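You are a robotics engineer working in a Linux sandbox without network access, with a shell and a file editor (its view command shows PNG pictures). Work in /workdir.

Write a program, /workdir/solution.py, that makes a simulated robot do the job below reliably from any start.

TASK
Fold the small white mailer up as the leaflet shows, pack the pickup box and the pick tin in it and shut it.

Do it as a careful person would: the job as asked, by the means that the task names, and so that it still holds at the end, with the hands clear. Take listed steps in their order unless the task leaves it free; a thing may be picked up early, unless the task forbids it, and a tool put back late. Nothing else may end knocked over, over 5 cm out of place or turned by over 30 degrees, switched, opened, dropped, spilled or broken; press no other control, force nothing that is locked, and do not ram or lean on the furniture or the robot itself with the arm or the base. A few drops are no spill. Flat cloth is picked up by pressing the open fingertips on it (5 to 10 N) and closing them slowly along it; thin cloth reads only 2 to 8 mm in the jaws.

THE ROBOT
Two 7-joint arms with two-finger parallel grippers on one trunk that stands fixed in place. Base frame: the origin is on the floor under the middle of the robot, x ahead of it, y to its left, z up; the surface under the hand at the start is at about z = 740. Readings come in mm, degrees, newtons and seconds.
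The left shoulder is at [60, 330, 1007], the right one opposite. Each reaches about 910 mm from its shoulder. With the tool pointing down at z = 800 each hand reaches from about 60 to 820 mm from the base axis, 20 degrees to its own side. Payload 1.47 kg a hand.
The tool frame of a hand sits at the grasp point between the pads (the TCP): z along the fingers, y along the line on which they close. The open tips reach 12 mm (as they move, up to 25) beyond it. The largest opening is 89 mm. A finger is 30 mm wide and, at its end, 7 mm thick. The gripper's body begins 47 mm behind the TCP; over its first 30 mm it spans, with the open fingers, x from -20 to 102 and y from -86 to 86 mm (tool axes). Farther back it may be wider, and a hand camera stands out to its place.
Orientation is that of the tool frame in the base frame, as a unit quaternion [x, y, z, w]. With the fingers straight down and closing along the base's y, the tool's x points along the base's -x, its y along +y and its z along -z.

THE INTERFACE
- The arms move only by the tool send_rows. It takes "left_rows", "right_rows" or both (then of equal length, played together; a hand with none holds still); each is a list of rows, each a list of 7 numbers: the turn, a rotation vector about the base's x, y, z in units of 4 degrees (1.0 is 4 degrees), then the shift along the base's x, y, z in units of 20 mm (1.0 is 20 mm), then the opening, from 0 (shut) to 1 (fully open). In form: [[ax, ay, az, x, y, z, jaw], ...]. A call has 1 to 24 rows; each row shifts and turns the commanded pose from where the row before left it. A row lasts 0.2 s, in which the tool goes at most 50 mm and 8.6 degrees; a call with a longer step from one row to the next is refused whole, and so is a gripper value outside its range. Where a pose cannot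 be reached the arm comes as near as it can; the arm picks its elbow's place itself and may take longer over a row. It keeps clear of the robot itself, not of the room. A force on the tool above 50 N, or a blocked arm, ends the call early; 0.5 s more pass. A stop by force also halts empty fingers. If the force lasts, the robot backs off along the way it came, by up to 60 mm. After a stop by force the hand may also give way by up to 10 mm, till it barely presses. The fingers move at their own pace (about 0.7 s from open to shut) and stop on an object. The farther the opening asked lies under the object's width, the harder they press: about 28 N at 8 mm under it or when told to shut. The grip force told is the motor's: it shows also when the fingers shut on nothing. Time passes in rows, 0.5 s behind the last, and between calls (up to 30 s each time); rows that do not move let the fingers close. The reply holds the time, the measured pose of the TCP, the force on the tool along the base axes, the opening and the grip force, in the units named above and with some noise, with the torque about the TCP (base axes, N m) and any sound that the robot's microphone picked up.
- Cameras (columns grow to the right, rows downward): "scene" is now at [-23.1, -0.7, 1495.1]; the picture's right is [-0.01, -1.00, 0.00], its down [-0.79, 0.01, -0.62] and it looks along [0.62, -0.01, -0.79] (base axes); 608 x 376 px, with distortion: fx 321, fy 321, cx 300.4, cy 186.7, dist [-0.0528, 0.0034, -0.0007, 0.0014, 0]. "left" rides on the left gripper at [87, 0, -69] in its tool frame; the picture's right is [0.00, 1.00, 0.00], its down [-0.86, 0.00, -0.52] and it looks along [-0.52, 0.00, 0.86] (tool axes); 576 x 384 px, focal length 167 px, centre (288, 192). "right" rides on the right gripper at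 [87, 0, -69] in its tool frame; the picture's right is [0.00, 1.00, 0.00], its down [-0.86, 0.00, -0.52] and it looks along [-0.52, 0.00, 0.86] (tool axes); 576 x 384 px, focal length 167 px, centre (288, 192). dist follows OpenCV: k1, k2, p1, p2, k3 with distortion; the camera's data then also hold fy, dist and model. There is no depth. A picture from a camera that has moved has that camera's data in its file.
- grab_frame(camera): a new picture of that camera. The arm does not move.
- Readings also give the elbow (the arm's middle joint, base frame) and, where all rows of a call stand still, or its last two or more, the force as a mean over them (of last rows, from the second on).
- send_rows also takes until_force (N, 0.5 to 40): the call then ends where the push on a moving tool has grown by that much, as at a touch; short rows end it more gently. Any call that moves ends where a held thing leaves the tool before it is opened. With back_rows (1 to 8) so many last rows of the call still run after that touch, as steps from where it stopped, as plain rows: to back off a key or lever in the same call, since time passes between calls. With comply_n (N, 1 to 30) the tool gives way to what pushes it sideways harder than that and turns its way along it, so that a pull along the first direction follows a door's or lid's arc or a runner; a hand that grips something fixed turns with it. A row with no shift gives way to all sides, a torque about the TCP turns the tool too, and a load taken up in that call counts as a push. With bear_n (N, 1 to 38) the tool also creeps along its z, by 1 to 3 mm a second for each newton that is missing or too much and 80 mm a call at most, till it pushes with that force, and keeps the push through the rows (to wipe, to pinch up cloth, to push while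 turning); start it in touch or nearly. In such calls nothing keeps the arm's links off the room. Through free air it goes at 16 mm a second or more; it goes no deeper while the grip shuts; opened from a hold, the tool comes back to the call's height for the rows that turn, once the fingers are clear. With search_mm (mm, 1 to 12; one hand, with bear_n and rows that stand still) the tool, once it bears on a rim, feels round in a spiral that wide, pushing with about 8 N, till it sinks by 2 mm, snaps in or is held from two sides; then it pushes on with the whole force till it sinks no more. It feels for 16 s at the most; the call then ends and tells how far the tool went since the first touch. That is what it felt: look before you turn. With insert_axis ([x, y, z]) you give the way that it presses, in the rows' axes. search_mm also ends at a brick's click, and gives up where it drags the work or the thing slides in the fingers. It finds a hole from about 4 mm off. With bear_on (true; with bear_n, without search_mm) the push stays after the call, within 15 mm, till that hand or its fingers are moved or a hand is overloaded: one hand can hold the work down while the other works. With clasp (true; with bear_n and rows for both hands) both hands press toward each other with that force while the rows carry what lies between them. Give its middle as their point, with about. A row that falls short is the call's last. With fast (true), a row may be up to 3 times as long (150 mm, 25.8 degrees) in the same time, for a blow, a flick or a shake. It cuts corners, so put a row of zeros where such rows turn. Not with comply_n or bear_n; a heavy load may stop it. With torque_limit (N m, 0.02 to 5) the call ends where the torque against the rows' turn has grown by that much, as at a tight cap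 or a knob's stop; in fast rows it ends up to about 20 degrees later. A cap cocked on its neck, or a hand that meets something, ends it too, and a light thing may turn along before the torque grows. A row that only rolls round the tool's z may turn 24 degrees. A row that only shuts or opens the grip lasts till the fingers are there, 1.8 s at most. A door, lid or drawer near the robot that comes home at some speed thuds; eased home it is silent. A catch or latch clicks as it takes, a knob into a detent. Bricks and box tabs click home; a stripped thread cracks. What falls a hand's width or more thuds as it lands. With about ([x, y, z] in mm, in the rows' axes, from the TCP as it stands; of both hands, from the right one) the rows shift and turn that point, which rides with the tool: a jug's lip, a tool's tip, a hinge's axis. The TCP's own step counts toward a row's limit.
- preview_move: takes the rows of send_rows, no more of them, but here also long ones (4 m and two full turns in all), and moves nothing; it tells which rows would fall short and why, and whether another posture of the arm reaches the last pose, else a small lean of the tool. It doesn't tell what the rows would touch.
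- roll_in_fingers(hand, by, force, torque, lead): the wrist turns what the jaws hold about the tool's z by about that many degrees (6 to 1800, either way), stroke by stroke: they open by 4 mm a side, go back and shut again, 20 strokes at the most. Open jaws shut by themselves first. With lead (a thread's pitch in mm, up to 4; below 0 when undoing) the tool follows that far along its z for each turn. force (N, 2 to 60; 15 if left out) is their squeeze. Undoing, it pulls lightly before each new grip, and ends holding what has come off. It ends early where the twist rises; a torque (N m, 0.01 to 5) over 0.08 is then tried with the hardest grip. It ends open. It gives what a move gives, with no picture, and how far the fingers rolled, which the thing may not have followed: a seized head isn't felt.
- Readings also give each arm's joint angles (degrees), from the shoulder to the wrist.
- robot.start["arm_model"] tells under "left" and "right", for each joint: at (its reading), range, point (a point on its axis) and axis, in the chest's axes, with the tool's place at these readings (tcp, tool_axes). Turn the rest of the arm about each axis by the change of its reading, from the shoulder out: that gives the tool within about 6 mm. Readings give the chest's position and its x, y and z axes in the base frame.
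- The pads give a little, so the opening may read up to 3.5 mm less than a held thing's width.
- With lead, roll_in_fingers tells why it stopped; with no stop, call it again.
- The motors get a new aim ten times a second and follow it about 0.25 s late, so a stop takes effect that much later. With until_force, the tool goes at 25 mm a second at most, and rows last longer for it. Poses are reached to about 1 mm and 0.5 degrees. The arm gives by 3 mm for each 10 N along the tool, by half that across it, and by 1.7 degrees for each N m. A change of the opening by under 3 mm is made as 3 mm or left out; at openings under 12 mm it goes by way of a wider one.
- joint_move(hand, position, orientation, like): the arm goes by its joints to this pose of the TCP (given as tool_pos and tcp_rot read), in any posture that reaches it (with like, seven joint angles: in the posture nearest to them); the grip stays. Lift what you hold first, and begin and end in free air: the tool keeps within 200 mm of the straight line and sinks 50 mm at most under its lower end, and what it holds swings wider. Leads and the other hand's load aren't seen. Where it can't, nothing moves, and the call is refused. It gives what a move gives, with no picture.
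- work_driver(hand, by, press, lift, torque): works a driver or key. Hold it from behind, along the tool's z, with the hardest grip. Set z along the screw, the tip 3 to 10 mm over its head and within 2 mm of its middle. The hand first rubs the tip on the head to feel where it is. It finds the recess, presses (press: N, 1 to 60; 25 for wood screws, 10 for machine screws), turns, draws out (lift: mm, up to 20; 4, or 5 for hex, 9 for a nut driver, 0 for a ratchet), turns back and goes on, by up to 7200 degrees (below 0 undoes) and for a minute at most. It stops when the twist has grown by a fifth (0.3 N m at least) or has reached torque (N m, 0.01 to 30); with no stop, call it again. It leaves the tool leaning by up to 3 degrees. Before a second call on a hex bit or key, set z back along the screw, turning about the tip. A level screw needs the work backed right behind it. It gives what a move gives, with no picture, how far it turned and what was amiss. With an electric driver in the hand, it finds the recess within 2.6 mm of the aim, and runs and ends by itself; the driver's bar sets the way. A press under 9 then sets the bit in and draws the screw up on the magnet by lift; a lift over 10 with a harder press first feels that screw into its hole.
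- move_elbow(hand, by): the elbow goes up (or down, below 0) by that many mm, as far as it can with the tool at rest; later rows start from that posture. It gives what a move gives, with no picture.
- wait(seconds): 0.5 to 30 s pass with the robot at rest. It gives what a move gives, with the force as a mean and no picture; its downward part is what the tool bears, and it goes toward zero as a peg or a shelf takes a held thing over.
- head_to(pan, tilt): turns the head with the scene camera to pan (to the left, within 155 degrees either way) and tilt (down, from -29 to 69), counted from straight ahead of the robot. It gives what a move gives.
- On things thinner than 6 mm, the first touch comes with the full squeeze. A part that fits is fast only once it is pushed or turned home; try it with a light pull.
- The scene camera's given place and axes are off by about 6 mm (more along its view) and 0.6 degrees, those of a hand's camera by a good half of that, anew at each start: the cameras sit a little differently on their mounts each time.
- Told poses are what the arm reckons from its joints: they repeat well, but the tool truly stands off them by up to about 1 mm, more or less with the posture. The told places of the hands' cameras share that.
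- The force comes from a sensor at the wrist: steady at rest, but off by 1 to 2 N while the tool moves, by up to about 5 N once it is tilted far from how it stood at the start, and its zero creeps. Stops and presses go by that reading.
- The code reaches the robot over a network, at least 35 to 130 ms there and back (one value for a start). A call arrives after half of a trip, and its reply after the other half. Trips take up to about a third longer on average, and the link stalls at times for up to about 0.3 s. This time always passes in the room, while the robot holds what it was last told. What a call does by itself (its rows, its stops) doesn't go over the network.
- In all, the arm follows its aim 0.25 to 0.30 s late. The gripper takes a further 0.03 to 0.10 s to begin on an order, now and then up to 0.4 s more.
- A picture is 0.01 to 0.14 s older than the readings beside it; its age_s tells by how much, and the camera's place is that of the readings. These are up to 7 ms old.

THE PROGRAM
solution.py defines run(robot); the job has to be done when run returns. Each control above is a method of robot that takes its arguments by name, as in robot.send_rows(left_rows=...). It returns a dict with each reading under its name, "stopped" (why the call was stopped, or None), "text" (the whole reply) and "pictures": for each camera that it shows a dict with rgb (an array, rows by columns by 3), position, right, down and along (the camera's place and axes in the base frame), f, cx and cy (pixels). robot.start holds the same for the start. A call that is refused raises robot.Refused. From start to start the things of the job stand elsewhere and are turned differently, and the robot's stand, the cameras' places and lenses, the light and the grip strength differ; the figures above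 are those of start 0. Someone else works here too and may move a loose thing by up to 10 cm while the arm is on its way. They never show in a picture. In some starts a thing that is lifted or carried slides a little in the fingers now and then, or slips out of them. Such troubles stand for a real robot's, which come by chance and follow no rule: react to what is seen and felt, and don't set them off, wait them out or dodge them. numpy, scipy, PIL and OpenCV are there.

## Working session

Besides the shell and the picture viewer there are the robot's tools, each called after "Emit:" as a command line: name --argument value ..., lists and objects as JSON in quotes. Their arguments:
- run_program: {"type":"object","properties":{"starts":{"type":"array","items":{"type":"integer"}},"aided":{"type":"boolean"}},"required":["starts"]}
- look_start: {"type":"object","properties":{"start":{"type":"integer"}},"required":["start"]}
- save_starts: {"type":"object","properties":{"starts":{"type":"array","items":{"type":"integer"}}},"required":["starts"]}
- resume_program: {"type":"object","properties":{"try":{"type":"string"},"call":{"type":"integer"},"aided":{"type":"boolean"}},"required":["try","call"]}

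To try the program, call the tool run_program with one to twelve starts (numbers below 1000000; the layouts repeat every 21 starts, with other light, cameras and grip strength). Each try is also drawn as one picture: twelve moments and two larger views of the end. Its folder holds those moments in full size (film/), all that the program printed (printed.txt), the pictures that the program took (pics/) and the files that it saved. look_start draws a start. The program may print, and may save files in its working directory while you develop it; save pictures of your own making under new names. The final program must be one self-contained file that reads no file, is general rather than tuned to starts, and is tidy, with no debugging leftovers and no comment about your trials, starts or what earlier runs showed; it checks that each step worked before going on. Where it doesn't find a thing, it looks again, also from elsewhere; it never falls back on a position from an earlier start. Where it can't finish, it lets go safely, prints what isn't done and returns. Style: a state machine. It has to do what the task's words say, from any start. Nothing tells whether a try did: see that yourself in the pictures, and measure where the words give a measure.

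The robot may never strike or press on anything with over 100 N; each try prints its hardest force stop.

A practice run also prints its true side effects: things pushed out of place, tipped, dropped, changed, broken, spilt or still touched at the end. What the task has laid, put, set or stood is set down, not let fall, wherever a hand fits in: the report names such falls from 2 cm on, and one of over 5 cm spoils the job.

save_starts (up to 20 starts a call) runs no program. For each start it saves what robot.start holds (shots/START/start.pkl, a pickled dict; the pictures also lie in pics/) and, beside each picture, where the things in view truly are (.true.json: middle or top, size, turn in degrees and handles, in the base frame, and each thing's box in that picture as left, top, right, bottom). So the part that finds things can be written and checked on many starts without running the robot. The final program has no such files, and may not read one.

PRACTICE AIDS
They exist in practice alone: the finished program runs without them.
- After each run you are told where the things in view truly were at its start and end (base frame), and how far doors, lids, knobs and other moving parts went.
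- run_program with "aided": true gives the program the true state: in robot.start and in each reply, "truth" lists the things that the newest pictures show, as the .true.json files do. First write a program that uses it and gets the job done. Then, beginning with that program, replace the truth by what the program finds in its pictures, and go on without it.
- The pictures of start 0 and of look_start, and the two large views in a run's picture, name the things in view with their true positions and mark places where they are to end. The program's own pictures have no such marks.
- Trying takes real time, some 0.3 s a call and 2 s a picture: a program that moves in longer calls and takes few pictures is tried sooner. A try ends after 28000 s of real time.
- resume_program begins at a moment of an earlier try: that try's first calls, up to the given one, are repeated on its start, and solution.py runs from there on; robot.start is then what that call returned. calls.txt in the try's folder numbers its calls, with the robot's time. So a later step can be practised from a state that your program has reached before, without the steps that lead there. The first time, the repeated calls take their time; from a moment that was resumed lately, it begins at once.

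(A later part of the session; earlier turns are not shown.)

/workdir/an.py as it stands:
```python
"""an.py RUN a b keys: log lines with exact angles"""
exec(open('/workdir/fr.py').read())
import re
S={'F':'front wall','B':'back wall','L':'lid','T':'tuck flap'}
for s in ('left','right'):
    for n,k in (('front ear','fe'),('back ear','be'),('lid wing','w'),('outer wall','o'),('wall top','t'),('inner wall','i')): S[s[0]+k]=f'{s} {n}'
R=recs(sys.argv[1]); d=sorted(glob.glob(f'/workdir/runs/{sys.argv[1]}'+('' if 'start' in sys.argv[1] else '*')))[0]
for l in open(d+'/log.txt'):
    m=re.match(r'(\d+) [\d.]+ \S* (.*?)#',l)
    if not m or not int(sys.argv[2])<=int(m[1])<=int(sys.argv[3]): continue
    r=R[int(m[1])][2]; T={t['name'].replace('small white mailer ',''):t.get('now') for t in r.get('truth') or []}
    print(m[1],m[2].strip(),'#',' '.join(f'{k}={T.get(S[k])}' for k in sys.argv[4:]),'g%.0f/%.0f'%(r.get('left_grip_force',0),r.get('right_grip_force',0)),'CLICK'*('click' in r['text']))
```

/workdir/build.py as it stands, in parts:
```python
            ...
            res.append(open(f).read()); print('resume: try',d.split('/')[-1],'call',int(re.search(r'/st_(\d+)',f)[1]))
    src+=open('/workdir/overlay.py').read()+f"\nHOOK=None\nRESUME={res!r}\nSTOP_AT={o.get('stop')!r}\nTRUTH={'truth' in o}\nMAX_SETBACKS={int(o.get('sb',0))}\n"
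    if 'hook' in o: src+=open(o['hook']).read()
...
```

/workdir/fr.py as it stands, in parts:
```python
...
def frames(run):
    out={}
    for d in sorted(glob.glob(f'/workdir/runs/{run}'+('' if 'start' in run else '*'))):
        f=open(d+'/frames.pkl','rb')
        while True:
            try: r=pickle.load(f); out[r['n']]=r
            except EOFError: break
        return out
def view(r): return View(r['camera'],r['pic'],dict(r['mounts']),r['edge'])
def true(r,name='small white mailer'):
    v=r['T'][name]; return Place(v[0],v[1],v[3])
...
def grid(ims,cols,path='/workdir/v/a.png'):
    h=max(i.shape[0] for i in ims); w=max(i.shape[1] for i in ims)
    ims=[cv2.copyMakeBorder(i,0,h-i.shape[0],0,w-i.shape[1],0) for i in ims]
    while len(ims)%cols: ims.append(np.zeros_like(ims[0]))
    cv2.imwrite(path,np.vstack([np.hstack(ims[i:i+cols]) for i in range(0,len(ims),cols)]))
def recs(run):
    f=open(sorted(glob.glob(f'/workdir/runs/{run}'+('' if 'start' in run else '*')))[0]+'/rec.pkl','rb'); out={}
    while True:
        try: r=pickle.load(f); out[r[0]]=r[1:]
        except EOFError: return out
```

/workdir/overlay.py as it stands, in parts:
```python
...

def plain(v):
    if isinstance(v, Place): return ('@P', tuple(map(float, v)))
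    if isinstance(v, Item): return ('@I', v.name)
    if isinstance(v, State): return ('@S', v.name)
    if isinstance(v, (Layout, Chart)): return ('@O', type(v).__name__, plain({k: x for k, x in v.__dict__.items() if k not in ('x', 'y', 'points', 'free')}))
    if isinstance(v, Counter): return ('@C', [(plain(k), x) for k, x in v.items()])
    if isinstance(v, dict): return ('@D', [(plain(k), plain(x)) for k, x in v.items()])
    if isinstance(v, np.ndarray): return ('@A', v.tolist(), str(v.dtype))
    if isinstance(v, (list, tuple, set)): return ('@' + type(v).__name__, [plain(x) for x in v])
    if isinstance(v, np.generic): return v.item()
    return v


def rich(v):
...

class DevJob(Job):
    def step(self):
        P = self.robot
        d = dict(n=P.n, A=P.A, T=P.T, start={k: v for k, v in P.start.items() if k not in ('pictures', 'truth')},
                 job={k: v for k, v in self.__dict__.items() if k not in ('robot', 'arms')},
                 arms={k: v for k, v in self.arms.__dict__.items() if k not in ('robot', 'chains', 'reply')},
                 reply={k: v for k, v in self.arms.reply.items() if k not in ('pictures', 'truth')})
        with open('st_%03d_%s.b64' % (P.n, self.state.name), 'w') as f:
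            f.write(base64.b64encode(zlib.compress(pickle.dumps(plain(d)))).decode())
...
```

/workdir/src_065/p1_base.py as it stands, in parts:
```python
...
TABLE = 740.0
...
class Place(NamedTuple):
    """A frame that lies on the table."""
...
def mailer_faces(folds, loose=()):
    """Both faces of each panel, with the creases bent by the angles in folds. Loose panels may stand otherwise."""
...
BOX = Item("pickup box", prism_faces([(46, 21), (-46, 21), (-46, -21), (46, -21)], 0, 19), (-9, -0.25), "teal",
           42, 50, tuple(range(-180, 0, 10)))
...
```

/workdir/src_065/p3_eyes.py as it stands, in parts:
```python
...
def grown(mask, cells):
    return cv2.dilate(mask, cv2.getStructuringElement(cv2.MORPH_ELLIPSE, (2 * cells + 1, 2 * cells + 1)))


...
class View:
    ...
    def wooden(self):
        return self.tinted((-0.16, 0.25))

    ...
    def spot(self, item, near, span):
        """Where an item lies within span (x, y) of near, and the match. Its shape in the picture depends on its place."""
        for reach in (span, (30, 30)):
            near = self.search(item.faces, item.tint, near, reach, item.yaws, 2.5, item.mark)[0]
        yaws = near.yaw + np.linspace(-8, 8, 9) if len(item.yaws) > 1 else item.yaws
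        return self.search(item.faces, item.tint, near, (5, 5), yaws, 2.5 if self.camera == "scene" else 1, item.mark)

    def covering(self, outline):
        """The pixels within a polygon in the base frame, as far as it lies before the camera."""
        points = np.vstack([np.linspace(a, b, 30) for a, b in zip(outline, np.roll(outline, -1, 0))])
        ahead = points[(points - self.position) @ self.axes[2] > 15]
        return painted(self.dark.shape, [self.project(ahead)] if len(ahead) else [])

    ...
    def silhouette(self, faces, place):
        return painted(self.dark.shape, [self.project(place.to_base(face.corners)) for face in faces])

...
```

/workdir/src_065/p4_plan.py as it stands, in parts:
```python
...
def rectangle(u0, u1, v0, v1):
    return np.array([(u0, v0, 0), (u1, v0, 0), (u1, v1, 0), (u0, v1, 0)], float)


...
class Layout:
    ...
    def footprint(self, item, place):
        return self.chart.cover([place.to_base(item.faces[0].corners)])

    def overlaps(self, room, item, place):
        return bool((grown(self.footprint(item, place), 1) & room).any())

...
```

```bash
cd /workdir && python3 an.py 065_start3 108 152 F B rfe rbe lfe lbe | cut -c1-200; for s in 4 14; do python3 an.py 065_start$s 160 178 F B rfe rbe lfe lbe | cut -c1-200; done
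```

```text
108 |l -0.4,29.3,8.2 F1.0,-1.5,21.6 w0.0 |R 28.0,-71.4,20.6 F-0.8,-0.7,-0.1 w0.0 # F=78.6 B=71.5 rfe=-28.0 rbe=136.0 lfe=-28.0 lbe=-14.2 g22/20 
109 |l -0.4,29.3,8.2 F1.2,-1.5,21.8 w0.0 |R 37.8,-63.9,20.9 F-1.1,0.1,0.1 w0.0 # F=78.6 B=67.7 rfe=-28.0 rbe=151.5 lfe=-28.0 lbe=-14.2 g22/21 
110 |l -0.4,29.3,8.1 F0.9,-1.3,21.9 w0.0 |R 0.1,-170.1,99.9 F-0.2,-0.0,0.0 w0.0 # F=78.6 B=67.8 rfe=-28.0 rbe=76.4 lfe=-28.0 lbe=-14.1 g22/21 
111 |l -0.4,29.4,8.2 F1.0,-1.6,21.5 w0.0 |R -36.1,-63.4,19.1 F0.1,-0.6,-0.2 w0.0 # F=72.6 B=74.9 rfe=153.7 rbe=78.9 lfe=-27.9 lbe=-14.1 g22/21 
112 |l -0.5,29.4,8.2 F1.2,-1.8,21.8 w0.0 |R 1.1,-169.7,100.6 F-0.3,-0.1,-0.4 w0.0 # F=71.7 B=72.9 rfe=78.0 rbe=63.1 lfe=-27.9 lbe=-14.1 g22/21 
113 |L -0.7,88.9,128.4 F0.3,0.4,-0.6 w0.0 |R 0.9,-150.0,150.4 F-0.2,-0.1,-0.4 w0.0 # F=71.7 B=72.6 rfe=78.0 rbe=63.1 lfe=-27.9 lbe=-14.2 g23/21 
114 right # F=71.7 B=72.6 rfe=78.0 rbe=63.1 lfe=-27.9 lbe=-14.2 g0/0 
115 |L -0.2,268.9,249.4 F0.3,-0.2,-0.2 w0.0 # F=71.7 B=72.6 rfe=78.0 rbe=63.1 lfe=None lbe=None g22/21 
116 |L 0.2,268.7,250.2 F0.0,0.1,0.1 w0.0 # F=71.7 B=72.6 rfe=78.0 rbe=63.1 lfe=None lbe=None g23/21 
117 |R 0.6,-269.5,250.2 F-0.1,-0.1,-0.4 w0.0 # F=None B=None rfe=78.0 rbe=63.1 lfe=-27.9 lbe=-14.2 g23/21 
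118 |R 0.8,-270.0,250.5 F-0.3,0.2,-0.1 w0.0 # F=None B=None rfe=78.0 rbe=63.1 lfe=-27.9 lbe=-14.2 g23/21 
119 |L -0.1,148.4,150.3 F0.1,-0.2,0.1 w0.0 |R 0.9,-149.4,150.5 F-0.0,0.1,-0.2 w0.0 # F=None B=None rfe=78.0 rbe=63.1 lfe=-27.9 lbe=-14.2 g23/20 
120 left # F=None B=None rfe=78.0 rbe=63.1 lfe=-27.9 lbe=-14.2 g0/0 
121 right # F=None B=None rfe=78.0 rbe=63.1 lfe=-27.9 lbe=-14.2 g0/0 
122 |R -8.8,-59.9,120.2 F-0.3,0.2,-0.6 w0.0 # F=71.7 B=72.6 rfe=78.0 rbe=63.1 lfe=-27.9 lbe=-14.2 g22/21 
123 |R 0.7,-29.5,17.2 F0.1,-0.3,-0.1 w0.0 # F=71.7 B=72.6 rfe=78.0 rbe=63.1 lfe=None lbe=-14.2 g23/20 
124 |R -1.4,-31.5,7.4 F3.9,1.6,16.0 w0.0 # F=71.7 B=72.6 rfe=78.0 rbe=63.1 lfe=-27.9 lbe=None g22/22 
125 |R -1.7,-31.7,7.2 F2.7,1.5,17.2 w0.0 # F=71.7 B=72.6 rfe=78.0 rbe=63.1 lfe=-27.9 lbe=None g22/22 
126 |R -1.8,-31.7,7.1 F1.2,0.6,21.2 w0.0 # F=71.7 B=72.6 rfe=78.0 rbe=63.1 lfe=-27.9 lbe=None g23/22 
127 left # F=71.7 B=72.6 rfe=78.0 rbe=63.1 lfe=-27.9 lbe=None g0/0 
128 |L 27.8,69.2,20.3 F-0.4,0.4,-0.1 w0.0 |r 0.1,-31.7,7.1 F1.0,0.2,21.5 w0.0 # F=71.7 B=74.8 rfe=78.0 rbe=63.1 lfe=-27.9 lbe=138.9 g23/22 
129 |L 37.2,63.7,20.0 F-0.0,0.6,-0.3 w0.0 |r 0.1,-31.7,7.1 F0.9,0.2,21.6 w0.0 # F=71.7 B=68.3 rfe=78.0 rbe=63.1 lfe=-27.9 lbe=151.8 g23/22 
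130 |L -1.0,168.4,99.1 F0.5,-0.1,-0.2 w0.0 |r 0.1,-31.7,7.1 F1.5,0.5,20.7 w0.0 # F=71.7 B=68.3 rfe=78.0 rbe=63.1 lfe=-27.9 lbe=77.2 g23/22 
131 |L -36.9,61.9,18.7 F0.7,1.2,1.0 w0.0 |r 0.1,-31.7,7.1 F1.4,0.5,21.3 w0.0 # F=72.2 B=78.0 rfe=77.9 rbe=63.1 lfe=156.9 lbe=99.1 g22/22 
132 |L -1.0,168.4,99.7 F0.2,0.1,-0.3 w0.0 |r 0.1,-31.7,7.1 F1.3,0.2,21.4 w0.0 # F=72.0 B=68.8 rfe=77.9 rbe=63.1 lfe=79.9 lbe=77.2 g22/22 
133 |L -0.1,148.4,149.7 F0.3,-0.2,-0.3 w0.0 |R 0.2,-89.4,130.2 F-0.4,-0.1,0.0 w0.0 # F=72.0 B=68.7 rfe=77.9 rbe=63.1 lfe=79.9 lbe=77.2 g22/21 
134 left # F=72.0 B=68.7 rfe=77.9 rbe=63.1 lfe=79.9 lbe=77.2 g0/0 
135 |L -0.2,267.7,249.7 F-0.3,-0.1,-0.1 w0.0 # F=72.0 B=68.7 rfe=77.9 rbe=63.1 lfe=79.9 lbe=77.2 g22/21 
136 |L -0.2,268.0,249.5 F0.1,-0.1,0.3 w0.0 # F=72.0 B=68.7 rfe=77.9 rbe=63.1 lfe=79.9 lbe=77.2 g23/20 
137 |R 0.5,-269.6,249.5 F-0.1,0.0,-0.4 w0.0 # F=None B=None rfe=77.9 rbe=63.1 lfe=79.9 lbe=77.2 g23/21 
138 |R 0.8,-269.5,250.2 F-0.1,-0.3,-0.2 w0.0 # F=None B=None rfe=77.9 rbe=63.1 lfe=79.9 lbe=77.2 g23/21 
139 |L -0.9,149.2,150.1 F-0.1,0.1,0.2 w0.0 |R 0.8,-149.2,150.0 F-0.2,-0.2,0.0 w0.0 # F=None B=None rfe=77.9 rbe=63.1 lfe=79.9 lbe=77.2 g23/21 
140 left # F=None B=None rfe=77.9 rbe=63.1 lfe=79.9 lbe=77.2 g0/0 
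141 right # F=None B=None rfe=77.9 rbe=63.1 lfe=79.9 lbe=77.2 g0/0 
142 |R -52.7,-41.4,22.5 F0.1,0.4,4.9 w2.9 # F=89.5 B=67.6 rfe=77.9 rbe=63.1 lfe=79.8 lbe=77.1 g23/25 
143 left # F=89.5 B=67.5 rfe=77.9 rbe=63.1 lfe=79.8 lbe=77.1 g0/0 
144 |L -1.2,238.7,129.9 F0.2,-0.1,0.1 w0.0 |r -54.2,-41.8,22.4 F0.3,1.3,4.1 w2.9 # F=89.4 B=67.4 rfe=77.9 rbe=63.1 lfe=80.0 lbe=77.2 g23/25 
145 |L -1.6,200.4,12.8 F0.3,0.8,-0.4 w0.0 |R -54.0,-45.8,29.5 F-1.8,-0.7,7.5 w2.9 # F=89.9 B=67.4 rfe=77.9 rbe=63.1 lfe=79.9 lbe=77.2 g23/25 
146 |L -1.0,75.6,93.1 F-0.3,1.7,1.4 w0.0 |R -52.4,-42.0,22.4 F-0.5,-0.0,8.2 w3.1 # F=89.6 B=67.2 rfe=77.9 rbe=63.1 lfe=90.1 lbe=92.5 g22/25 
147 |L -1.0,68.2,92.9 F0.6,1.3,1.1 w0.0 |r -52.8,-42.0,22.3 F-1.2,-1.2,9.0 w2.9 # F=89.7 B=67.2 rfe=77.9 rbe=63.1 lfe=90.0 lbe=92.6 g23/24 
148 left # F=89.7 B=67.2 rfe=77.9 rbe=63.1 lfe=90.0 lbe=92.6 g0/0 
149 |L -1.6,75.7,79.8 F0.5,1.3,1.1 w49.9 |r -52.6,-41.9,22.2 F-1.4,-0.3,10.6 w2.9 # F=89.6 B=67.2 rfe=77.9 rbe=63.1 lfe=90.0 lbe=95.8 g0/25 
150 |R -52.3,-66.1,85.3 F-0.3,-0.4,-0.2 w30.0 # F=85.9 B=67.1 rfe=77.8 rbe=63.1 lfe=90.0 lbe=96.5 g0/0 
151 |R 0.8,-150.0,149.6 F-0.5,-0.3,-0.1 w88.0 # F=83.4 B=67.1 rfe=77.8 rbe=63.1 lfe=89.8 lbe=96.5 g0/0 
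152 right # F=83.4 B=67.1 rfe=77.8 rbe=63.1 lfe=89.8 lbe=96.5 g0/0 
160 left # F=None B=None rfe=79.6 rbe=77.7 lfe=77.0 lbe=77.7 g0/0 
161 right # F=None B=None rfe=79.6 rbe=77.7 lfe=77.0 lbe=77.7 g0/0 
162 |R -54.2,-42.9,22.0 F0.1,0.0,-0.6 w2.8 # F=89.8 B=66.4 rfe=79.5 rbe=77.6 lfe=76.9 lbe=77.6 g23/25 
163 left # F=89.8 B=66.4 rfe=79.5 rbe=77.6 lfe=76.9 lbe=77.6 g0/0 
164 |L 1.1,239.5,130.0 F0.0,-0.2,0.1 w0.0 # F=89.8 B=66.3 rfe=79.5 rbe=77.6 lfe=77.1 lbe=77.7 g22/25 
165 |L 1.3,201.8,12.9 F-0.2,-0.0,-0.3 w0.0 |R -54.4,-47.4,29.0 F-0.1,-0.1,-0.9 w2.8 # F=89.7 B=66.4 rfe=79.5 rbe=77.6 lfe=77.1 lbe=77.7 g23/25 
166 |L 2.1,77.1,93.0 F-0.9,1.2,1.8 w0.0 |R -53.5,-43.9,22.0 F0.0,-1.3,5.4 w2.8 # F=89.7 B=66.4 rfe=79.5 rbe=77.6 lfe=90.1 lbe=92.1 g22/25 
167 |L 1.2,69.5,92.4 F0.7,1.3,0.4 w0.0 |r -54.0,-43.8,21.9 F-0.2,-1.5,4.1 w2.8 # F=89.9 B=66.4 rfe=79.5 rbe=77.6 lfe=90.0 lbe=92.2 g23/25 
168 left # F=89.9 B=66.4 rfe=79.5 rbe=77.6 lfe=90.0 lbe=92.2 g0/0 
169 |L 1.3,77.1,79.3 F0.2,1.7,1.2 w49.9 |r -53.9,-43.7,21.9 F0.0,-2.1,4.7 w2.8 # F=89.9 B=66.4 rfe=79.5 rbe=77.6 lfe=90.1 lbe=94.9 g0/25 
170 |R -55.0,-65.9,85.3 F0.2,-0.2,-1.1 w29.9 # F=89.6 B=66.4 rfe=79.4 rbe=77.5 lfe=90.0 lbe=95.5 g0/0 
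171 |R -0.3,-150.7,149.2 F-0.1,-0.0,-0.6 w87.6 # F=87.7 B=66.4 rfe=79.3 rbe=77.4 lfe=90.0 lbe=95.6 g0/0 
172 right # F=87.7 B=66.4 rfe=79.3 rbe=77.4 lfe=90.0 lbe=95.7 g0/0 
173 |R 2.8,-86.7,41.3 F-3.9,-1.1,11.2 w89.7 # F=92.6 B=None rfe=79.6 rbe=79.2 lfe=89.9 lbe=91.5 g0/6 
174 |R 0.8,-87.1,44.1 F-0.0,0.1,6.7 w57.5 # F=None B=91.5 rfe=78.3 rbe=78.9 lfe=89.9 lbe=89.9 g0/0 
175 |R 0.1,-87.4,44.2 F0.3,-0.3,6.1 w63.9 # F=89.2 B=None rfe=77.8 rbe=78.6 lfe=90.0 lbe=90.0 g0/0 
176 |L 1.2,71.6,67.2 F0.3,0.7,1.2 w53.6 |r 0.1,-87.5,44.2 F0.1,-0.5,6.3 w63.9 # F=None B=None rfe=77.7 rbe=78.5 lfe=90.0 lbe=90.0 g0/1 
177 |L 1.2,71.7,10.1 F0.0,-0.5,0.0 w36.3 |r 0.1,-87.7,43.9 F0.3,-0.4,5.7 w63.9 # F=89.8 B=89.5 rfe=77.3 rbe=78.0 lfe=89.8 lbe=89.8 g1/0 
178 |L 1.0,84.3,16.9 F0.5,-0.7,-0.7 w10.3 |r 0.1,-87.3,43.3 F0.1,-0.7,5.6 w63.9 # F=90.5 B=90.2 rfe=77.9 rbe=78.2 lfe=89.5 lbe=89.5 g6/1 
160 left # F=89.7 B=66.0 rfe=78.8 rbe=78.1 lfe=80.9 lbe=78.2 g0/0 
161 |L 0.8,239.3,129.4 F-0.3,-0.2,-0.4 w0.0 # F=89.7 B=66.3 rfe=78.8 rbe=78.1 lfe=81.0 lbe=78.3 g23/26 
162 |L 0.8,202.3,12.8 F0.8,1.1,-0.9 w0.0 |R -55.4,-45.9,28.4 F-0.1,-1.0,1.5 w2.9 # F=89.8 B=66.3 rfe=78.8 rbe=78.1 lfe=81.0 lbe=78.3 g22/25 
163 |L 1.5,77.3,93.0 F-0.8,1.5,1.2 w0.0 |R -54.3,-41.6,21.6 F1.3,-1.1,3.7 w3.1 # F=89.7 B=66.3 rfe=78.8 rbe=78.1 lfe=90.1 lbe=92.4 g22/26 
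164 |L 0.5,69.6,92.3 F0.2,1.2,0.1 w0.0 |r -55.5,-41.5,21.3 F-0.1,-0.6,5.7 w2.9 # F=89.8 B=66.3 rfe=78.8 rbe=78.1 lfe=90.0 lbe=92.6 g22/25 
165 left # F=89.8 B=66.3 rfe=78.8 rbe=78.1 lfe=90.0 lbe=92.6 g0/0 
166 |L 0.7,77.3,79.5 F-0.2,1.7,0.7 w49.9 |r -55.5,-41.4,21.3 F-0.3,0.2,5.7 w2.9 # F=89.8 B=66.3 rfe=78.8 rbe=78.1 lfe=90.1 lbe=95.5 g0/25 
167 |R -55.6,-65.9,85.4 F0.2,-0.2,0.5 w30.0 # F=89.5 B=66.3 rfe=78.6 rbe=78.0 lfe=90.0 lbe=96.2 g0/0 
168 |R -1.7,-149.3,149.8 F0.1,0.0,0.5 w88.0 # F=87.9 B=66.3 rfe=78.6 rbe=78.0 lfe=90.0 lbe=96.2 g0/0 
169 right # F=87.8 B=66.3 rfe=78.6 rbe=78.0 lfe=90.0 lbe=96.2 g0/0 
170 |R 1.6,-86.0,40.8 F-3.7,-0.7,11.1 w89.5 # F=92.6 B=None rfe=78.9 rbe=80.1 lfe=89.8 lbe=89.8 g0/6 
171 |R -0.2,-85.9,46.3 F0.3,-0.7,4.3 w56.9 # F=89.0 B=None rfe=78.0 rbe=80.0 lfe=90.0 lbe=90.0 g0/0 
172 |L 1.9,80.3,80.1 F-0.0,0.6,0.8 w49.6 |R 0.8,-85.9,44.8 F0.6,1.2,8.9 w57.6 # F=None B=None rfe=77.3 rbe=79.3 lfe=90.0 lbe=90.0 g0/0 
173 |R 0.2,-86.4,44.5 F0.4,0.7,8.8 w63.6 # F=None B=87.0 rfe=76.2 rbe=78.2 lfe=90.0 lbe=90.0 g0/1 
174 |L 0.0,71.1,67.7 F-0.0,1.1,0.8 w53.5 |r 0.3,-86.5,44.4 F0.6,0.6,8.7 w63.6 # F=None B=None rfe=76.1 rbe=78.1 lfe=90.0 lbe=90.0 g0/1 
175 |L 0.3,71.6,10.3 F0.5,-0.3,-0.1 w35.5 |r 0.1,-87.1,44.0 F0.3,0.1,8.5 w63.6 # F=89.1 B=87.5 rfe=75.7 rbe=77.7 lfe=89.8 lbe=89.8 g1/2 
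176 |L 0.1,84.9,17.6 F-0.3,-0.0,-0.6 w10.0 |r 1.0,-86.9,45.1 F0.5,-0.3,4.0 w63.1 # F=88.8 B=85.7 rfe=75.6 rbe=77.9 lfe=89.5 lbe=89.5 g2/0 
177 |L 0.1,84.9,17.7 F-0.1,0.2,-0.5 w10.0 |R -0.2,-86.9,44.2 F-0.1,-0.1,8.4 w63.6 # F=88.8 B=87.2 rfe=75.5 rbe=77.7 lfe=89.5 lbe=89.5 g1/2 
178 |L -0.2,82.8,14.4 F0.3,0.6,-0.3 w13.7 |r -0.1,-86.5,44.1 F0.2,0.4,8.0 w63.6 # F=89.0 B=87.5 rfe=75.4 rbe=77.6 lfe=89.5 lbe=89.5 g0/1 
```

```bash
cd /workdir && python3 lg.py 065_start11 TURN_BLANK -v | cut -c1-330 | head -40; python3 - <<'E'
exec(open('/workdir/fr.py').read())
R=recs('065_start11')
for n in sorted(R):
    r=R[n][2]
    if r.get('stopped'):
        print(n,r['text']); print(np.array(R[n][1]['left_rows']).round(2))
E
```

```text
##### 065_start11
===== TURN_BLANK after call 10
11 locate:941 left #
12 locate:941 right #
   fit ['left', 'right'] 51 476,61,15 share 0.97
   locate: err -1.4,0.3,0.2 before -1.2,0.1,0.2
13 pick:1099>park:985  |L -1,269,250 F0,0,-0 #
14 pick:1099>park:987 joint_move |l -0,270,250 F0,-0,0.0 #
15 pick:1100>park:985  |R -1,-271,250 F0,0,0 #
16 pick:1100>park:987 joint_move |r -0,-270,250 F-0,0.0,0 #
17 make_room:1077>pick:1104  |R 0,-0,102 F0,-0,0 w76.0 #
18 make_room:1077>pick:1105 right #
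19 make_room:1077>pick:1104  |R -0,0,30 F0,-0,0 w76.0 #
20 make_room:1077>pick:1105 right #
21 make_room:1077>pick:1115  |R 0,-0,-1 F0,-0,1 w76.0 #
22 make_room:1077>pick:1117  |R -0,-0,5 F0,-0,0 w49.9 # tin@517,-208,749,10,0
23 turn_blank:1148>make_room:1079  |R -0,0,19 F0,-0,0 w49.9 # tin@517,-208,763,10,0
24 turn_blank:1148>make_room:1081  |R -0,0,19 F0,-0,0 w49.9 # tin@571,-268,763,10,0
25 make_room:1082>set_down:1139  |R -0,0,4 F0,-0,1 w49.9 # tin@571,-268,748,10,0 >> stopped in row 4 (right hand): touchne, as far along as the tool got
26 make_room:1082>set_down:1142  |R -0,-0,42 F0,-0,0 w58.0 #
27 make_room:1084>park:985  |R -1,-270,250 F0,0,0 w58.0 #
28 make_room:1084>park:987 joint_move |r -0,-270,250 F0,0,0 w58.0 #
===== TURN_BLANK after call 28
29 locate:941 left #
30 locate:941 right #
   fit ['left', 'right'] 51 476,61,15 share 0.99
   locate: err -1.0,0.7,0.2 before -1.4,0.3,0.2
31 turn_blank:1154>park:985  |L -0,270,250 F-0,0,0.0 #
32 turn_blank:1154>park:987 joint_move |l -0,270,250 F0,0,0 #
33 turn_blank:1154>park:985  |R -0,-270,250 F0,0,0 w58.0 #
34 turn_blank:1154>park:987 joint_move |r -0,-270,250 F-0,0,0 w58.0 #
35 turn_blank:1163  |L -81,150,70 F0,0,0 |R 81,-150,71 F0,0,1 #
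36 locate:941 left #
37 locate:941 right #
   fit ['left', 'right'] 51 476,60,15 share 0.90
   locate: err -1.2,-0.5,0.2 before -1.0,0.7,0.2
38 turn_blank:1165  |L -78,148,0 F-1,0,2 |R 80,-150,0 F1,0,0 #  >> stopped in row 8 (left hand): the force on the tool passed its limit at 50 N 
!!!!! SETBACK the left hand was blocked
39 let_go:1003  |R 79,-150,90 F-0,-0,0 w12.1 #
40 let_go:1003  |L -78,147,90 F0,0,0 w12.1 # M@477,60,15,0
25 time_s: 37.3
left_tool_pos: [417.6, 331.1, 1014.1]
left_tcp_rot: [0.707, 0.708, 0.0, 0.0]
left_contact_force: [0.1, 0.0, 0.0]
left_moment: [0.0, 0.02, 0.0]
left_width: 0.0
left_grip_force: 22.7
left_joint angles: [-4.1, -23.4, 3.3, 131.9, 1.4, 71.4, 88.5]
left_elbow: [-8.0, 321.8, 1296.9]
right_tool_pos: [571.0, -268.2, 768.3]
right_tcp_rot: [0.384, 0.924, 0.0, 0.0]
right_contact_force: [-0.2, 0.4, 0.9]
right_moment: [-0.05, -0.03, 0.0]
right_width: 49.9
right_grip_force: 28.1
right_joint angles: [-2.2, 26.3, 9.3, 118.2, -7.0, 36.0, -123.1]
right_elbow: [235.9, -328.0, 1247.0]
right joints allow a turn about the tool's z of: [340.0, -90.0]
chest position: [0.0, 0.1, 1007.0]
chest axes: [[1.0, 0.0, 0.0], [0.0, 1.0, 0.0], [0.0, 0.0, 1.0]]
head pan, tilt: [0.1, 54.0]
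stopped in row 4 (right hand): the force on the tool changed by as much as was asked; the commanded pose now lies on the row's line, as far along as the tool gotTraceback (most recent call last):
  File "<stdin>", line 6, in <module>
KeyError: 'left_rows'
```

```bash
cd /workdir && python3 lg.py 065_start15 | cut -c1-260 | head -70
```

```text
##### 065_start15
===== SURVEY after call 0
===== TURN_BLANK after call 10
   locate: err -0.2,1.0,0.3 before -0.0,0.8,0.3
22 make_room:1077>pick:1117  |L -1,0,6 F0,-0,0 w42.1 # box@542,210,750,-120,0
23 turn_blank:1148>make_room:1079  |L -0,-1,19 F0,-0,-1 w42.1 # box@541,210,764,-120,0
24 turn_blank:1148>make_room:1081  |L -0,0,19 F0,0,-1 w42.1 # box@557,287,764,-120,0
25 make_room:1082>set_down:1139  |L -0,-0,5 F0,-0,1 w42.1 # box@556,288,749,-120,0 >> stopped in row 4 (left hand): touchne, as far along as the tool got
===== TURN_BLANK after call 28
   locate: err 0.4,1.4,0.3 before -0.2,1.0,0.3
42 make_room:1077>pick:1117  |L 0,-0,6 F0,0,-0 w42.1 # box@555,288,751,-120,0
43 turn_blank:1148>make_room:1079  |L 0,-0,20 F0,-0,-1 w42.1 # box@555,288,765,-120,0
44 turn_blank:1148>make_room:1081  |L -0,-0,20 F0,0,-1 w42.1 # box@556,288,764,-120,0
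45 make_room:1082>set_down:1139  |L -0,0,5 F0,0,-0 w42.1 # box@556,288,750,-120,0 >> stopped in row 4 (left hand): touchne, as far along as the tool got
46 make_room:1082>set_down:1142  |L 0,-0,43 F0,-0,-0 w50.0 # box@556,288,749,-120,0
===== TURN_BLANK after call 48
   locate: err 0.7,1.5,0.3 before 0.4,1.4,0.3
60 make_room:1077>pick:1117  |L -0,-0,6 F0,-0,-1 w42.1 # box@556,289,753,-120,0
61 turn_blank:1148>make_room:1079  |L 0,-0,20 F0,0,-1 w42.1 # box@555,288,767,-120,0
62 turn_blank:1148>make_room:1081  |L -0,-0,19 F0,0,-1 w42.1 # box@556,287,766,-120,0
63 make_room:1082>set_down:1139  |L 0,-0,3 F0,0,-1 w42.1 # box@556,287,750,-120,0
64 make_room:1082>set_down:1142  |L 0,-0,40 F0,-0,0 w50.0 # box@556,287,749,-120,0
===== TURN_BLANK after call 66
   locate: err 0.5,1.5,0.3 before 0.7,1.5,0.3
78 make_room:1077>pick:1117  |L 1,-0,5 F-0,-0,0 w42.1 # box@555,287,751,-120,0
79 turn_blank:1148>make_room:1079  |L 0,-0,19 F0,-0,-1 w42.1 # box@555,287,765,-120,0
80 turn_blank:1148>make_room:1081  |L 0,-0,19 F0,-0,-1 w42.1 # box@556,288,764,-120,0
81 make_room:1082>set_down:1139  |L 0,0,4 F-0,-0,0 w42.1 # box@557,288,750,-120,0 >> stopped in row 4 (left hand): touchne, as far along as the tool got
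82 make_room:1082>set_down:1142  |L 1,-1,42 F-0,-0,-0 w50.0 # box@557,288,749,-120,0
===== TURN_BLANK after call 84
   locate: err 0.6,1.3,0.3 before 0.5,1.5,0.3
96 make_room:1077>pick:1117  |L 0,0,5 F0,-0,-0 w42.1 # box@557,289,750,-120,0
97 turn_blank:1148>make_room:1079  |L 0,0,20 F-0,-0,-1 w42.1 # box@557,289,765,-120,0
99 make_room:1082>set_down:1139  |L -0,1,5 F-0,-0,0 w42.1 # box@557,288,749,-120,0 >> stopped in row 4 (left hand): touchne, as far along as the tool got
===== TURN_BLANK after call 102
   locate: err 0.3,1.9,0.3 before 0.6,1.3,0.3
114 make_room:1077>pick:1117  |L 0,0,6 F-0,-0,0 w42.1 # box@556,289,752,-120,0
115 turn_blank:1148>make_room:1079  |L 0,-0,20 F0,-0,-1 w42.1 # box@556,289,766,-120,0
117 make_room:1082>set_down:1139  |L -0,0,4 F-0,-0,0 w42.1 # box@557,289,749,-120,0 >> stopped in row 4 (left hand): touchne, as far along as the tool got
===== TURN_BLANK after call 120
   locate: err 0.5,1.5,0.3 before 0.3,1.9,0.3
132 make_room:1077>pick:1117  |L 0,-0,5 F-0,-0,-0 w42.1 # box@556,289,750,-120,0
133 turn_blank:1148>make_room:1079  |L 0,-0,20 F-0,-0,-1 w42.1 # box@555,289,765,-120,0
134 turn_blank:1148>make_room:1081  |L -0,0,19 F-0,-0,-1 w42.1 # box@556,288,765,-120,0
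135 make_room:1082>set_down:1139  |L -0,0,4 F-0,0,0 w42.1 # box@557,288,749,-120,0 >> stopped in row 4 (left hand): touchne, as far along as the tool got
===== TURN_BLANK after call 138
   locate: err 0.3,1.5,0.3 before 0.5,1.5,0.3
152 make_room:1077>pick:1117  |L 1,-0,6 F-0,-0,-0 w42.1 # box@555,288,751,-120,0
153 turn_blank:1148>make_room:1079  |L 0,-1,20 F-0,-0,-1 w42.1 # box@555,288,765,-120,0
154 turn_blank:1148>make_room:1081  |L -1,-1,20 F-0,-0,-1 w42.1 # box@556,288,765,-120,0
155 make_room:1082>set_down:1139  |L -0,0,4 F-0,0,1 w42.1 # box@556,287,749,-120,0
===== TURN_BLANK after call 158
   locate: err 0.3,1.5,0.3 before 0.3,1.5,0.3
170 make_room:1077>pick:1117  |L 0,0,5 F-0,-0,-0 w42.1 # box@556,287,751,-120,0
171 turn_blank:1148>make_room:1079  |L 0,0,19 F-0,0,-1 w42.1 # box@556,287,765,-120,0
172 turn_blank:1148>make_room:1081  |L -0,0,20 F-0,-0,-1 w42.1 # box@557,288,766,-120,0
173 make_room:1082>set_down:1139  |L 0,1,4 F0,0,-0 w42.1 # box@557,288,749,-120,0 >> stopped in row 4 (left hand): touchne, as far along as the tool got
===== TURN_BLANK after call 176
   locate: err 0.4,1.7,0.3 before 0.3,1.5,0.3
188 make_room:1077>pick:1117  |L -0,0,6 F-0,-0,-1 w42.1 # box@557,289,753,-120,0
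189 turn_blank:1148>make_room:1079  |L -0,0,19 F-0,-0,-1 w42.1 # box@556,289,767,-120,0
190 turn_blank:1148>make_room:1081  |L 0,0,19 F-0,-0,-1 w42.1 # box@557,289,767,-120,0
191 make_room:1082>set_down:1139  |L -0,0,2 F-0,-0,-1 w42.1 # box@557,289,750,-120,0
192 make_room:1082>set_down:1142  |L -0,1,40 F-0,-0,0 w50.0 # box@557,289,749,-120,0
===== TURN_BLANK after call 194
   locate: err 0.5,1.3,0.3 before 0.4,1.7,0.3
206 make_room:1077>pick:1117  |L -0,-0,5 F-0,0,-0 w42.1 # box@556,289,751,-120,0
207 turn_blank:1148>make_room:1079  |L -0,-1,19 F-0,-0,-1 w42.1 # box@555,289,765,-120,0
208 turn_blank:1148>make_room:1081  |L -0,-0,20 F-0,-0,-1 w42.1 # box@556,288,765,-120,0
209 make_room:1082>set_down:1139  |L -0,0,4 F-0,-0,0 w42.1 # box@557,288,750,-120,0 >> stopped in row 4 (left hand): touchne, as far along as the tool got
```

```bash
cd /workdir && cat > st.py <<'E'
"""helpers: load a saved state"""
exec(open('/workdir/fr.py').read())
_o=open('/workdir/overlay.py').read()
import base64,zlib
exec(_o[_o.index('def plain'):_o.index('class DevJob')])
def state(run,n):
    f=glob.glob(f'/workdir/runs/{run}/st_{n:03d}_*.b64')[0]
    return rich(pickle.loads(zlib.decompress(base64.b64decode(open(f).read()))))
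E
python3 - <<'E'
exec(open('/workdir/st.py').read())
d=state('065_start15',48); j=d['job']; L=j['layout']
print(j['items'],j['mailer'],L.turned,L.square)
room=L.room(j['mailer'],L.turned,L.square)
for it,p in j['items'].items(): print(it.name,L.overlaps(room,it,p), L.overlaps(room,it,Place(p.x,p.y,p.yaw)))
F=frames('065_start15')
for n in (29,30):
    v=view(F[n]); print(n,v.camera,v.spot(BOX,j['items'][BOX],(130,130)))
im=np.dstack([room*120,L.taken*200,L.footprint(BOX,j['items'][BOX])*255]).astype(np.uint8)[::-1,::-1]
cv2.imwrite('v/a.png',np.vstack([cv2.resize(im,(1152,428)),np.hstack([F[29]['pic']['rgb'][...,::-1],F[30]['pic']['rgb'][...,::-1]])]))
R=recs('065_start11'); r=R[38]; print(r[2]['text']); print(np.array(r[1]['left_rows']).round(2)); print(R[35][2]['text'])
E
```

```text
{Item(name='pickup box', faces=[Face(corners=array([[ 46,  21,  19],
       [-46,  21,  19],
       [-46, -21,  19],
       [ 46, -21,  19]]), normal=array([0., 0., 1.]), firm=True, plain=True), Face(corners=array([[ 46, -21,   0],
       [ 46,  21,   0],
       [ 46,  21,  19],
       [ 46, -21,  19]]), normal=array([1., 0., 0.]), firm=True, plain=True), Face(corners=array([[ 46,  21,   0],
       [-46,  21,   0],
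       [-46,  21,  19],
       [ 46,  21,  19]]), normal=array([ 0.,  1., -0.]), firm=True, plain=True), Face(corners=array([[-46,  21,   0],
       [-46, -21,   0],
       [-46, -21,  19],
       [-46,  21,  19]]), normal=array([-1.,  0.,  0.]), firm=True, plain=True), Face(corners=array([[-46, -21,   0],
       [ 46, -21,   0],
       [ 46, -21,  19],
       [-46, -21,  19]]), normal=array([ 0., -1.,  0.]), firm=True, plain=True)], tint=(-9, -0.25), mark='teal', width=42, radius=50, yaws=(-180, -170, -160, -150, -140, -130, -120, -110, -100, -90, -80, -70, -60, -50, -40, -30, -20, -10)): Place(x=557.0, y=288.0, yaw=-120.0), Item(name='pick tin', faces=[Face(corners=array([[ 25. ,   0. ,  16. ],
       [ 24.1,   6.5,  16. ],
       [ 21.7,  12.5,  16. ],
       [ 17.7,  17.7,  16. ],
       [ 12.5,  21.7,  16. ],
       [  6.5,  24.1,  16. ],
       [  0. ,  25. ,  16. ],
       [ -6.5,  24.1,  16. ],
       [-12.5,  21.7,  16. ],
       [-17.7,  17.7,  16. ],
       [-21.7,  12.5,  16. ],
       [-24.1,   6.5,  16. ],
       [-25. ,   0. ,  16. ],
       [-24.1,  -6.5,  16. ],
       [-21.7, -12.5,  16. ],
       [-17.7, -17.7,  16. ],
       [-12.5, -21.7,  16. ],
       [ -6.5, -24.1,  16. ],
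       [ -0. , -25. ,  16. ],
       [  6.5, -24.1,  16. ],
       [ 12.5, -21.7,  16. ],
       [ 17.7, -17.7,  16. ],
       [ 21.7, -12.5,  16. ],
       [ 24.1,  -6.5,  16. ]]), normal=array([0., 0., 1.]), firm=True, plain=True), Face(corners=array([[24.1, -6.5,  8. ],
       [25. ,  0. ,  8. ],
       [25. ,  0. , 16. ],
       [24.1, -6.5, 16. ]]), normal=array([ 1. , -0.1,  0. ]), firm=True, plain=True), Face(corners=array([[25. ,  0. ,  8. ],
       [24.1,  6.5,  8. ],
       [24.1,  6.5, 16. ],
       [25. ,  0. , 16. ]]), normal=array([ 1. ,  0.1, -0. ]), firm=True, plain=True), Face(corners=array([[24.1,  6.5,  8. ],
       [21.7, 12.5,  8. ],
       [21.7, 12.5, 16. ],
       [24.1,  6.5, 16. ]]), normal=array([ 0.9,  0.4, -0. ]), firm=True, plain=True), Face(corners=array([[21.7, 12.5,  8. ],
       [17.7, 17.7,  8. ],
       [17.7, 17.7, 16. ],
       [21.7, 12.5, 16. ]]), normal=array([ 0.8,  0.6, -0. ]), firm=True, plain=True), Face(corners=array([[17.7, 17.7,  8. ],
       [12.5, 21.7,  8. ],
       [12.5, 21.7, 16. ],
       [17.7, 17.7, 16. ]]), normal=array([ 0.6,  0.8, -0. ]), firm=True, plain=True), Face(corners=array([[12.5, 21.7,  8. ],
       [ 6.5, 24.1,  8. ],
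       [ 6.5, 24.1, 16. ],
       [12.5, 21.7, 16. ]]), normal=array([ 0.4,  0.9, -0. ]), firm=True, plain=True), Face(corners=array([[ 6.5, 24.1,  8. ],
       [ 0. , 25. ,  8. ],
       [ 0. , 25. , 16. ],
       [ 6.5, 24.1, 16. ]]), normal=array([ 0.1,  1. , -0. ]), firm=True, plain=True), Face(corners=array([[ 0. , 25. ,  8. ],
       [-6.5, 24.1,  8. ],
       [-6.5, 24.1, 16. ],
       [ 0. , 25. , 16. ]]), normal=array([-0.1,  1. ,  0. ]), firm=True, plain=True), Face(corners=array([[ -6.5,  24.1,   8. ],
       [-12.5,  21.7,   8. ],
       [-12.5,  21.7,  16. ],
       [ -6.5,  24.1,  16. ]]), normal=array([-0.4,  0.9,  0. ]), firm=True, plain=True), Face(corners=array([[-12.5,  21.7,   8. ],
       [-17.7,  17.7,   8. ],
       [-17.7,  17.7,  16. ],
       [-12.5,  21.7,  16. ]]), normal=array([-0.6,  0.8,  0. ]), firm=True, plain=True), Face(corners=array([[-17.7,  17.7,   8. ],
       [-21.7,  12.5,   8. ],
       [-21.7,  12.5,  16. ],
       [-17.7,  17.7,  16. ]]), normal=array([-0.8,  0.6,  0. ]), firm=True, plain=True), Face(corners=array([[-21.7,  12.5,   8. ],
       [-24.1,   6.5,   8. ],
       [-24.1,   6.5,  16. ],
       [-21.7,  12.5,  16. ]]), normal=array([-0.9,  0.4,  0. ]), firm=True, plain=True), Face(corners=array([[-24.1,   6.5,   8. ],
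       [-25. ,   0. ,   8. ],
       [-25. ,   0. ,  16. ],
       [-24.1,   6.5,  16. ]]), normal=array([-1. ,  0.1,  0. ]), firm=True, plain=True), Face(corners=array([[-25. ,   0. ,   8. ],
       [-24.1,  -6.5,   8. ],
       [-24.1,  -6.5,  16. ],
       [-25. ,   0. ,  16. ]]), normal=array([-1. , -0.1,  0. ]), firm=True, plain=True), Face(corners=array([[-24.1,  -6.5,   8. ],
       [-21.7, -12.5,   8. ],
       [-21.7, -12.5,  16. ],
       [-24.1,  -6.5,  16. ]]), normal=array([-0.9, -0.4,  0. ]), firm=True, plain=True), Face(corners=array([[-21.7, -12.5,   8. ],
       [-17.7, -17.7,   8. ],
       [-17.7, -17.7,  16. ],
       [-21.7, -12.5,  16. ]]), normal=array([-0.8, -0.6,  0. ]), firm=True, plain=True), Face(corners=array([[-17.7, -17.7,   8. ],
       [-12.5, -21.7,   8. ],
       [-12.5, -21.7,  16. ],
       [-17.7, -17.7,  16. ]]), normal=array([-0.6, -0.8,  0. ]), firm=True, plain=True), Face(corners=array([[-12.5, -21.7,   8. ],
       [ -6.5, -24.1,   8. ],
       [ -6.5, -24.1,  16. ],
       [-12.5, -21.7,  16. ]]), normal=array([-0.4, -0.9,  0. ]), firm=True, plain=True), Face(corners=array([[ -6.5, -24.1,   8. ],
       [ -0. , -25. ,   8. ],
       [ -0. , -25. ,  16. ],
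       [ -6.5, -24.1,  16. ]]), normal=array([-0.1, -1. ,  0. ]), firm=True, plain=True), Face(corners=array([[ -0. , -25. ,   8. ],
       [  6.5, -24.1,   8. ],
       [  6.5, -24.1,  16. ],
       [ -0. , -25. ,  16. ]]), normal=array([ 0.1, -1. ,  0. ]), firm=True, plain=True), Face(corners=array([[  6.5, -24.1,   8. ],
       [ 12.5, -21.7,   8. ],
       [ 12.5, -21.7,  16. ],
       [  6.5, -24.1,  16. ]]), normal=array([ 0.4, -0.9,  0. ]), firm=True, plain=True), Face(corners=array([[ 12.5, -21.7,   8. ],
       [ 17.7, -17.7,   8. ],
       [ 17.7, -17.7,  16. ],
       [ 12.5, -21.7,  16. ]]), normal=array([ 0.6, -0.8,  0. ]), firm=True, plain=True), Face(corners=array([[ 17.7, -17.7,   8. ],
       [ 21.7, -12.5,   8. ],
       [ 21.7, -12.5,  16. ],
       [ 17.7, -17.7,  16. ]]), normal=array([ 0.8, -0.6,  0. ]), firm=True, plain=True), Face(corners=array([[ 21.7, -12.5,   8. ],
       [ 24.1,  -6.5,   8. ],
       [ 24.1,  -6.5,  16. ],
       [ 21.7, -12.5,  16. ]]), normal=array([ 0.9, -0.4,  0. ]), firm=True, plain=True)], tint=(0.2, 9), mark='orange', width=50, radius=25, yaws=(0,)): Place(x=505.5, y=-393.0, yaw=0.0)} Place(x=491.46187515081147, y=-142.60879738465084, yaw=37.274607239105656) Place(x=445.0, y=30.0, yaw=-80.0) Place(x=470.0, y=0.0, yaw=0.0)
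pickup box False False
pick tin False False
29 left (Place(x=np.float64(545.0), y=np.float64(267.0), yaw=np.float64(-122.0)), 0.41172879934310913)
30 right (Place(x=np.float64(392.0), y=np.float64(123.0), yaw=np.float64(-2.0)), 0.0)
time_s: 58.4
left_tool_pos: [361.4, 182.3, 764.4]
left_tcp_rot: [0.991, 0.133, 0.0, 0.0]
left_contact_force: [-1.0, 0.0, 2.3]
left_moment: [-0.03, 0.03, 0.0]
left_width: 0.0
left_grip_force: 22.7
left_joint angles: [3.9, 1.3, 21.9, 156.6, -1.2, 22.3, 42.3]
left_elbow: [113.9, 307.0, 1299.1]
right_tool_pos: [592.2, -64.0, 764.3]
right_tcp_rot: [0.991, 0.132, 0.0, 0.001]
right_contact_force: [0.5, 0.3, 0.1]
right_moment: [-0.06, 0.07, 0.0]
right_width: 0.0
right_grip_force: 21.4
right_joint angles: [15.3, 39.7, 13.3, 96.7, -12.2, 45.1, 19.1]
right_elbow: [275.0, -258.9, 1200.0]
left joints allow a turn about the tool's z of: [210.0, -130.0]
right joints allow a turn about the tool's z of: [190.0, -220.0]
chest position: [-0.1, 0.1, 1007.0]
chest axes: [[1.0, 0.0, 0.0001], [0.0, 1.0, 0.0], [-0.0001, 0.0, 1.0]]
head pan, tilt: [0.1, 54.0]
stops so far: 1, the hardest at 50 N
stopped in row 8 (left hand): the force on the tool passed its limit at 50 N (the readings are from after the stop); the commanded pose is now the measured one
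[[ 0.   0.   0.   0.  -0.  -1.5  0. ]
 [ 0.   0.   0.   0.  -0.  -1.5  0. ]
 [ 0.   0.  -0.   0.   0.  -0.3  0. ]
 [ 0.   0.   0.   0.   0.  -0.1  0. ]
 [ 0.   0.   0.   0.   0.  -0.1  0. ]
 [ 0.   0.   0.   0.   0.  -0.1  0. ]
 [ 0.   0.   0.   0.3 -0.2  0.   0. ]
 [ 0.   0.   0.   0.3 -0.2  0.   0. ]]
time_s: 56.1
left_tool_pos: [358.3, 185.0, 834.2]
left_tcp_rot: [0.991, 0.133, -0.002, -0.001]
left_contact_force: [0.0, 0.3, 0.2]
left_moment: [-0.04, 0.01, 0.0]
left_width: 0.0
left_grip_force: 22.9
left_joint angles: [6.1, -13.8, 20.7, 155.0, 7.8, 38.4, 35.4]
left_elbow: [35.9, 313.9, 1303.0]
right_tool_pos: [593.8, -62.1, 835.4]
right_tcp_rot: [0.991, 0.133, -0.001, 0.001]
right_contact_force: [0.2, 0.3, 1.3]
right_moment: [-0.05, 0.01, -0.01]
right_width: 0.0
right_grip_force: 21.7
right_joint angles: [14.2, 33.4, 15.1, 94.3, -10.3, 53.8, 17.7]
right_elbow: [254.0, -267.0, 1223.9]
left joints allow a turn about the tool's z of: [220.0, -180.0]
right joints allow a turn about the tool's z of: [190.0, -220.0]
chest position: [-0.1, 0.1, 1007.0]
chest axes: [[1.0, 0.0001, 0.0001], [-0.0001, 1.0, 0.0], [-0.0001, 0.0, 1.0]]
head pan, tilt: [0.1, 54.0]
```

View /workdir/v/a.png

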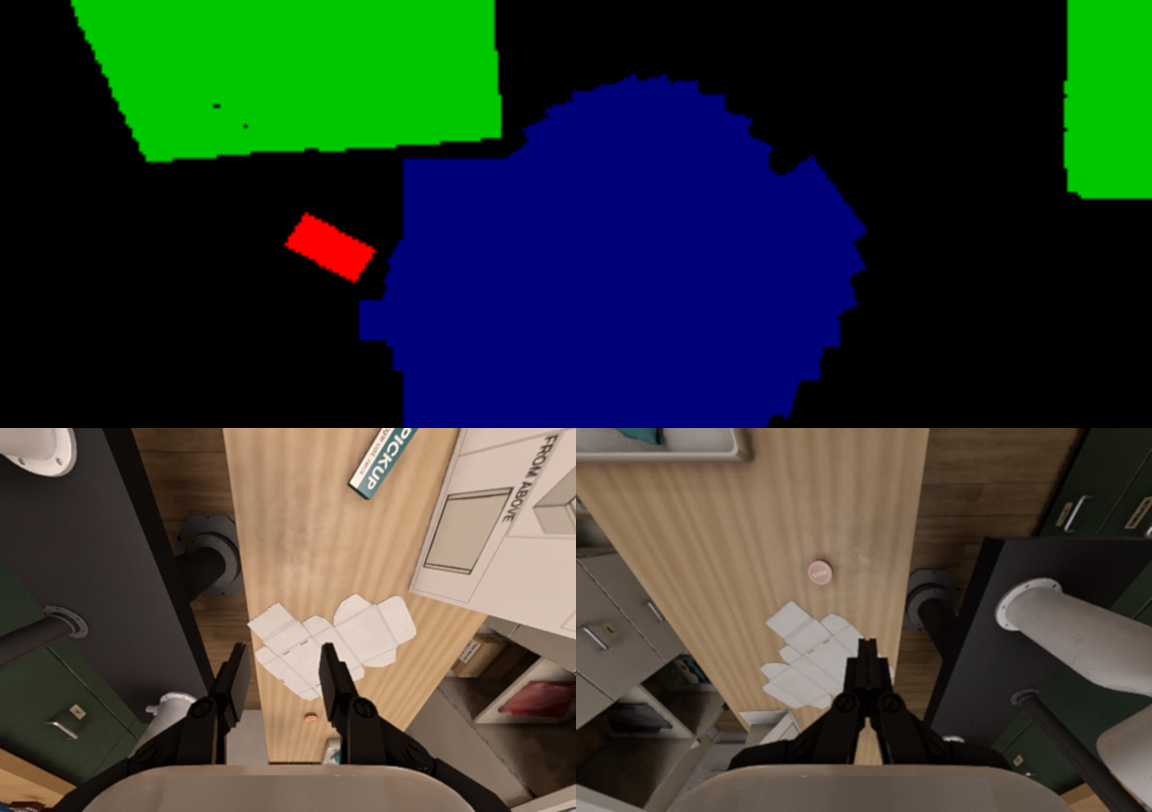

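```bash
cd /workdir && python3 - <<'E'
exec(open('/workdir/fr.py').read())
F=frames('065_start10'); r=F[131]; v=view(r); m=true(r); print(r['mailer'],m,r['folds'],r['A'])
ims=[]
for ear in ('front ear','back ear'):
    table = rectangle(r['edge'] + 8, r['edge'] + 330, -420, 420) + TABLE * Z
    region = v.silhouette(mailer_faces(r['folds'] | {(ear,-1):-10}), m) & v.covering(table)
    region = (region > grown(v.silhouette(mailer_faces(r['folds']), m), 3)) & ~v.dark
    print(ear,region.sum(),(region&v.wooden()).sum(),np.percentile(v.warmth[region],[10,50,90]).round(2).tolist(),np.percentile(v.brightness[region],[10,50,90]).round(2).tolist())
    im=r['pic']['rgb'][...,::-1].copy(); c=cv2.findContours(np.uint8(region),0,1)[0]; cv2.drawContours(im,c,-1,(0,0,255),1); ims.append(im)
ims.append(cv2.applyColorMap(np.uint8(np.clip(v.warmth*250+128,0,255)),cv2.COLORMAP_JET))
ims.append(np.dstack([v.wooden()*255]*3).astype(np.uint8))
grid(ims,2)
E
```

```text
(np.float64(499.81309705489116), np.float64(0.9413925680866929), np.float64(-0.11166041613250996)) Place(x=np.float64(498.0), y=np.float64(2.0), yaw=np.float64(0.0)) {'back': 73, 'lid': -18, ('back ear', 1): -16, ('back ear', -1): 80, 'front': 81, ('front ear', 1): -28, ('front ear', -1): 80} {'ro': 0.1, 'rbe': 77.8, 'T': 1.0, 'L': -17.4, 'B': 70.3, 'F': 73.1, 'lbe': -16.2, 'rfe': 79.0, 'lfe': -27.5}
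front ear 5 5 [-0.02, 0.0, 0.01] [0.82, 0.84, 0.89]
back ear 524 320 [0.04, 0.14, 0.53] [0.36, 0.66, 0.94]
```

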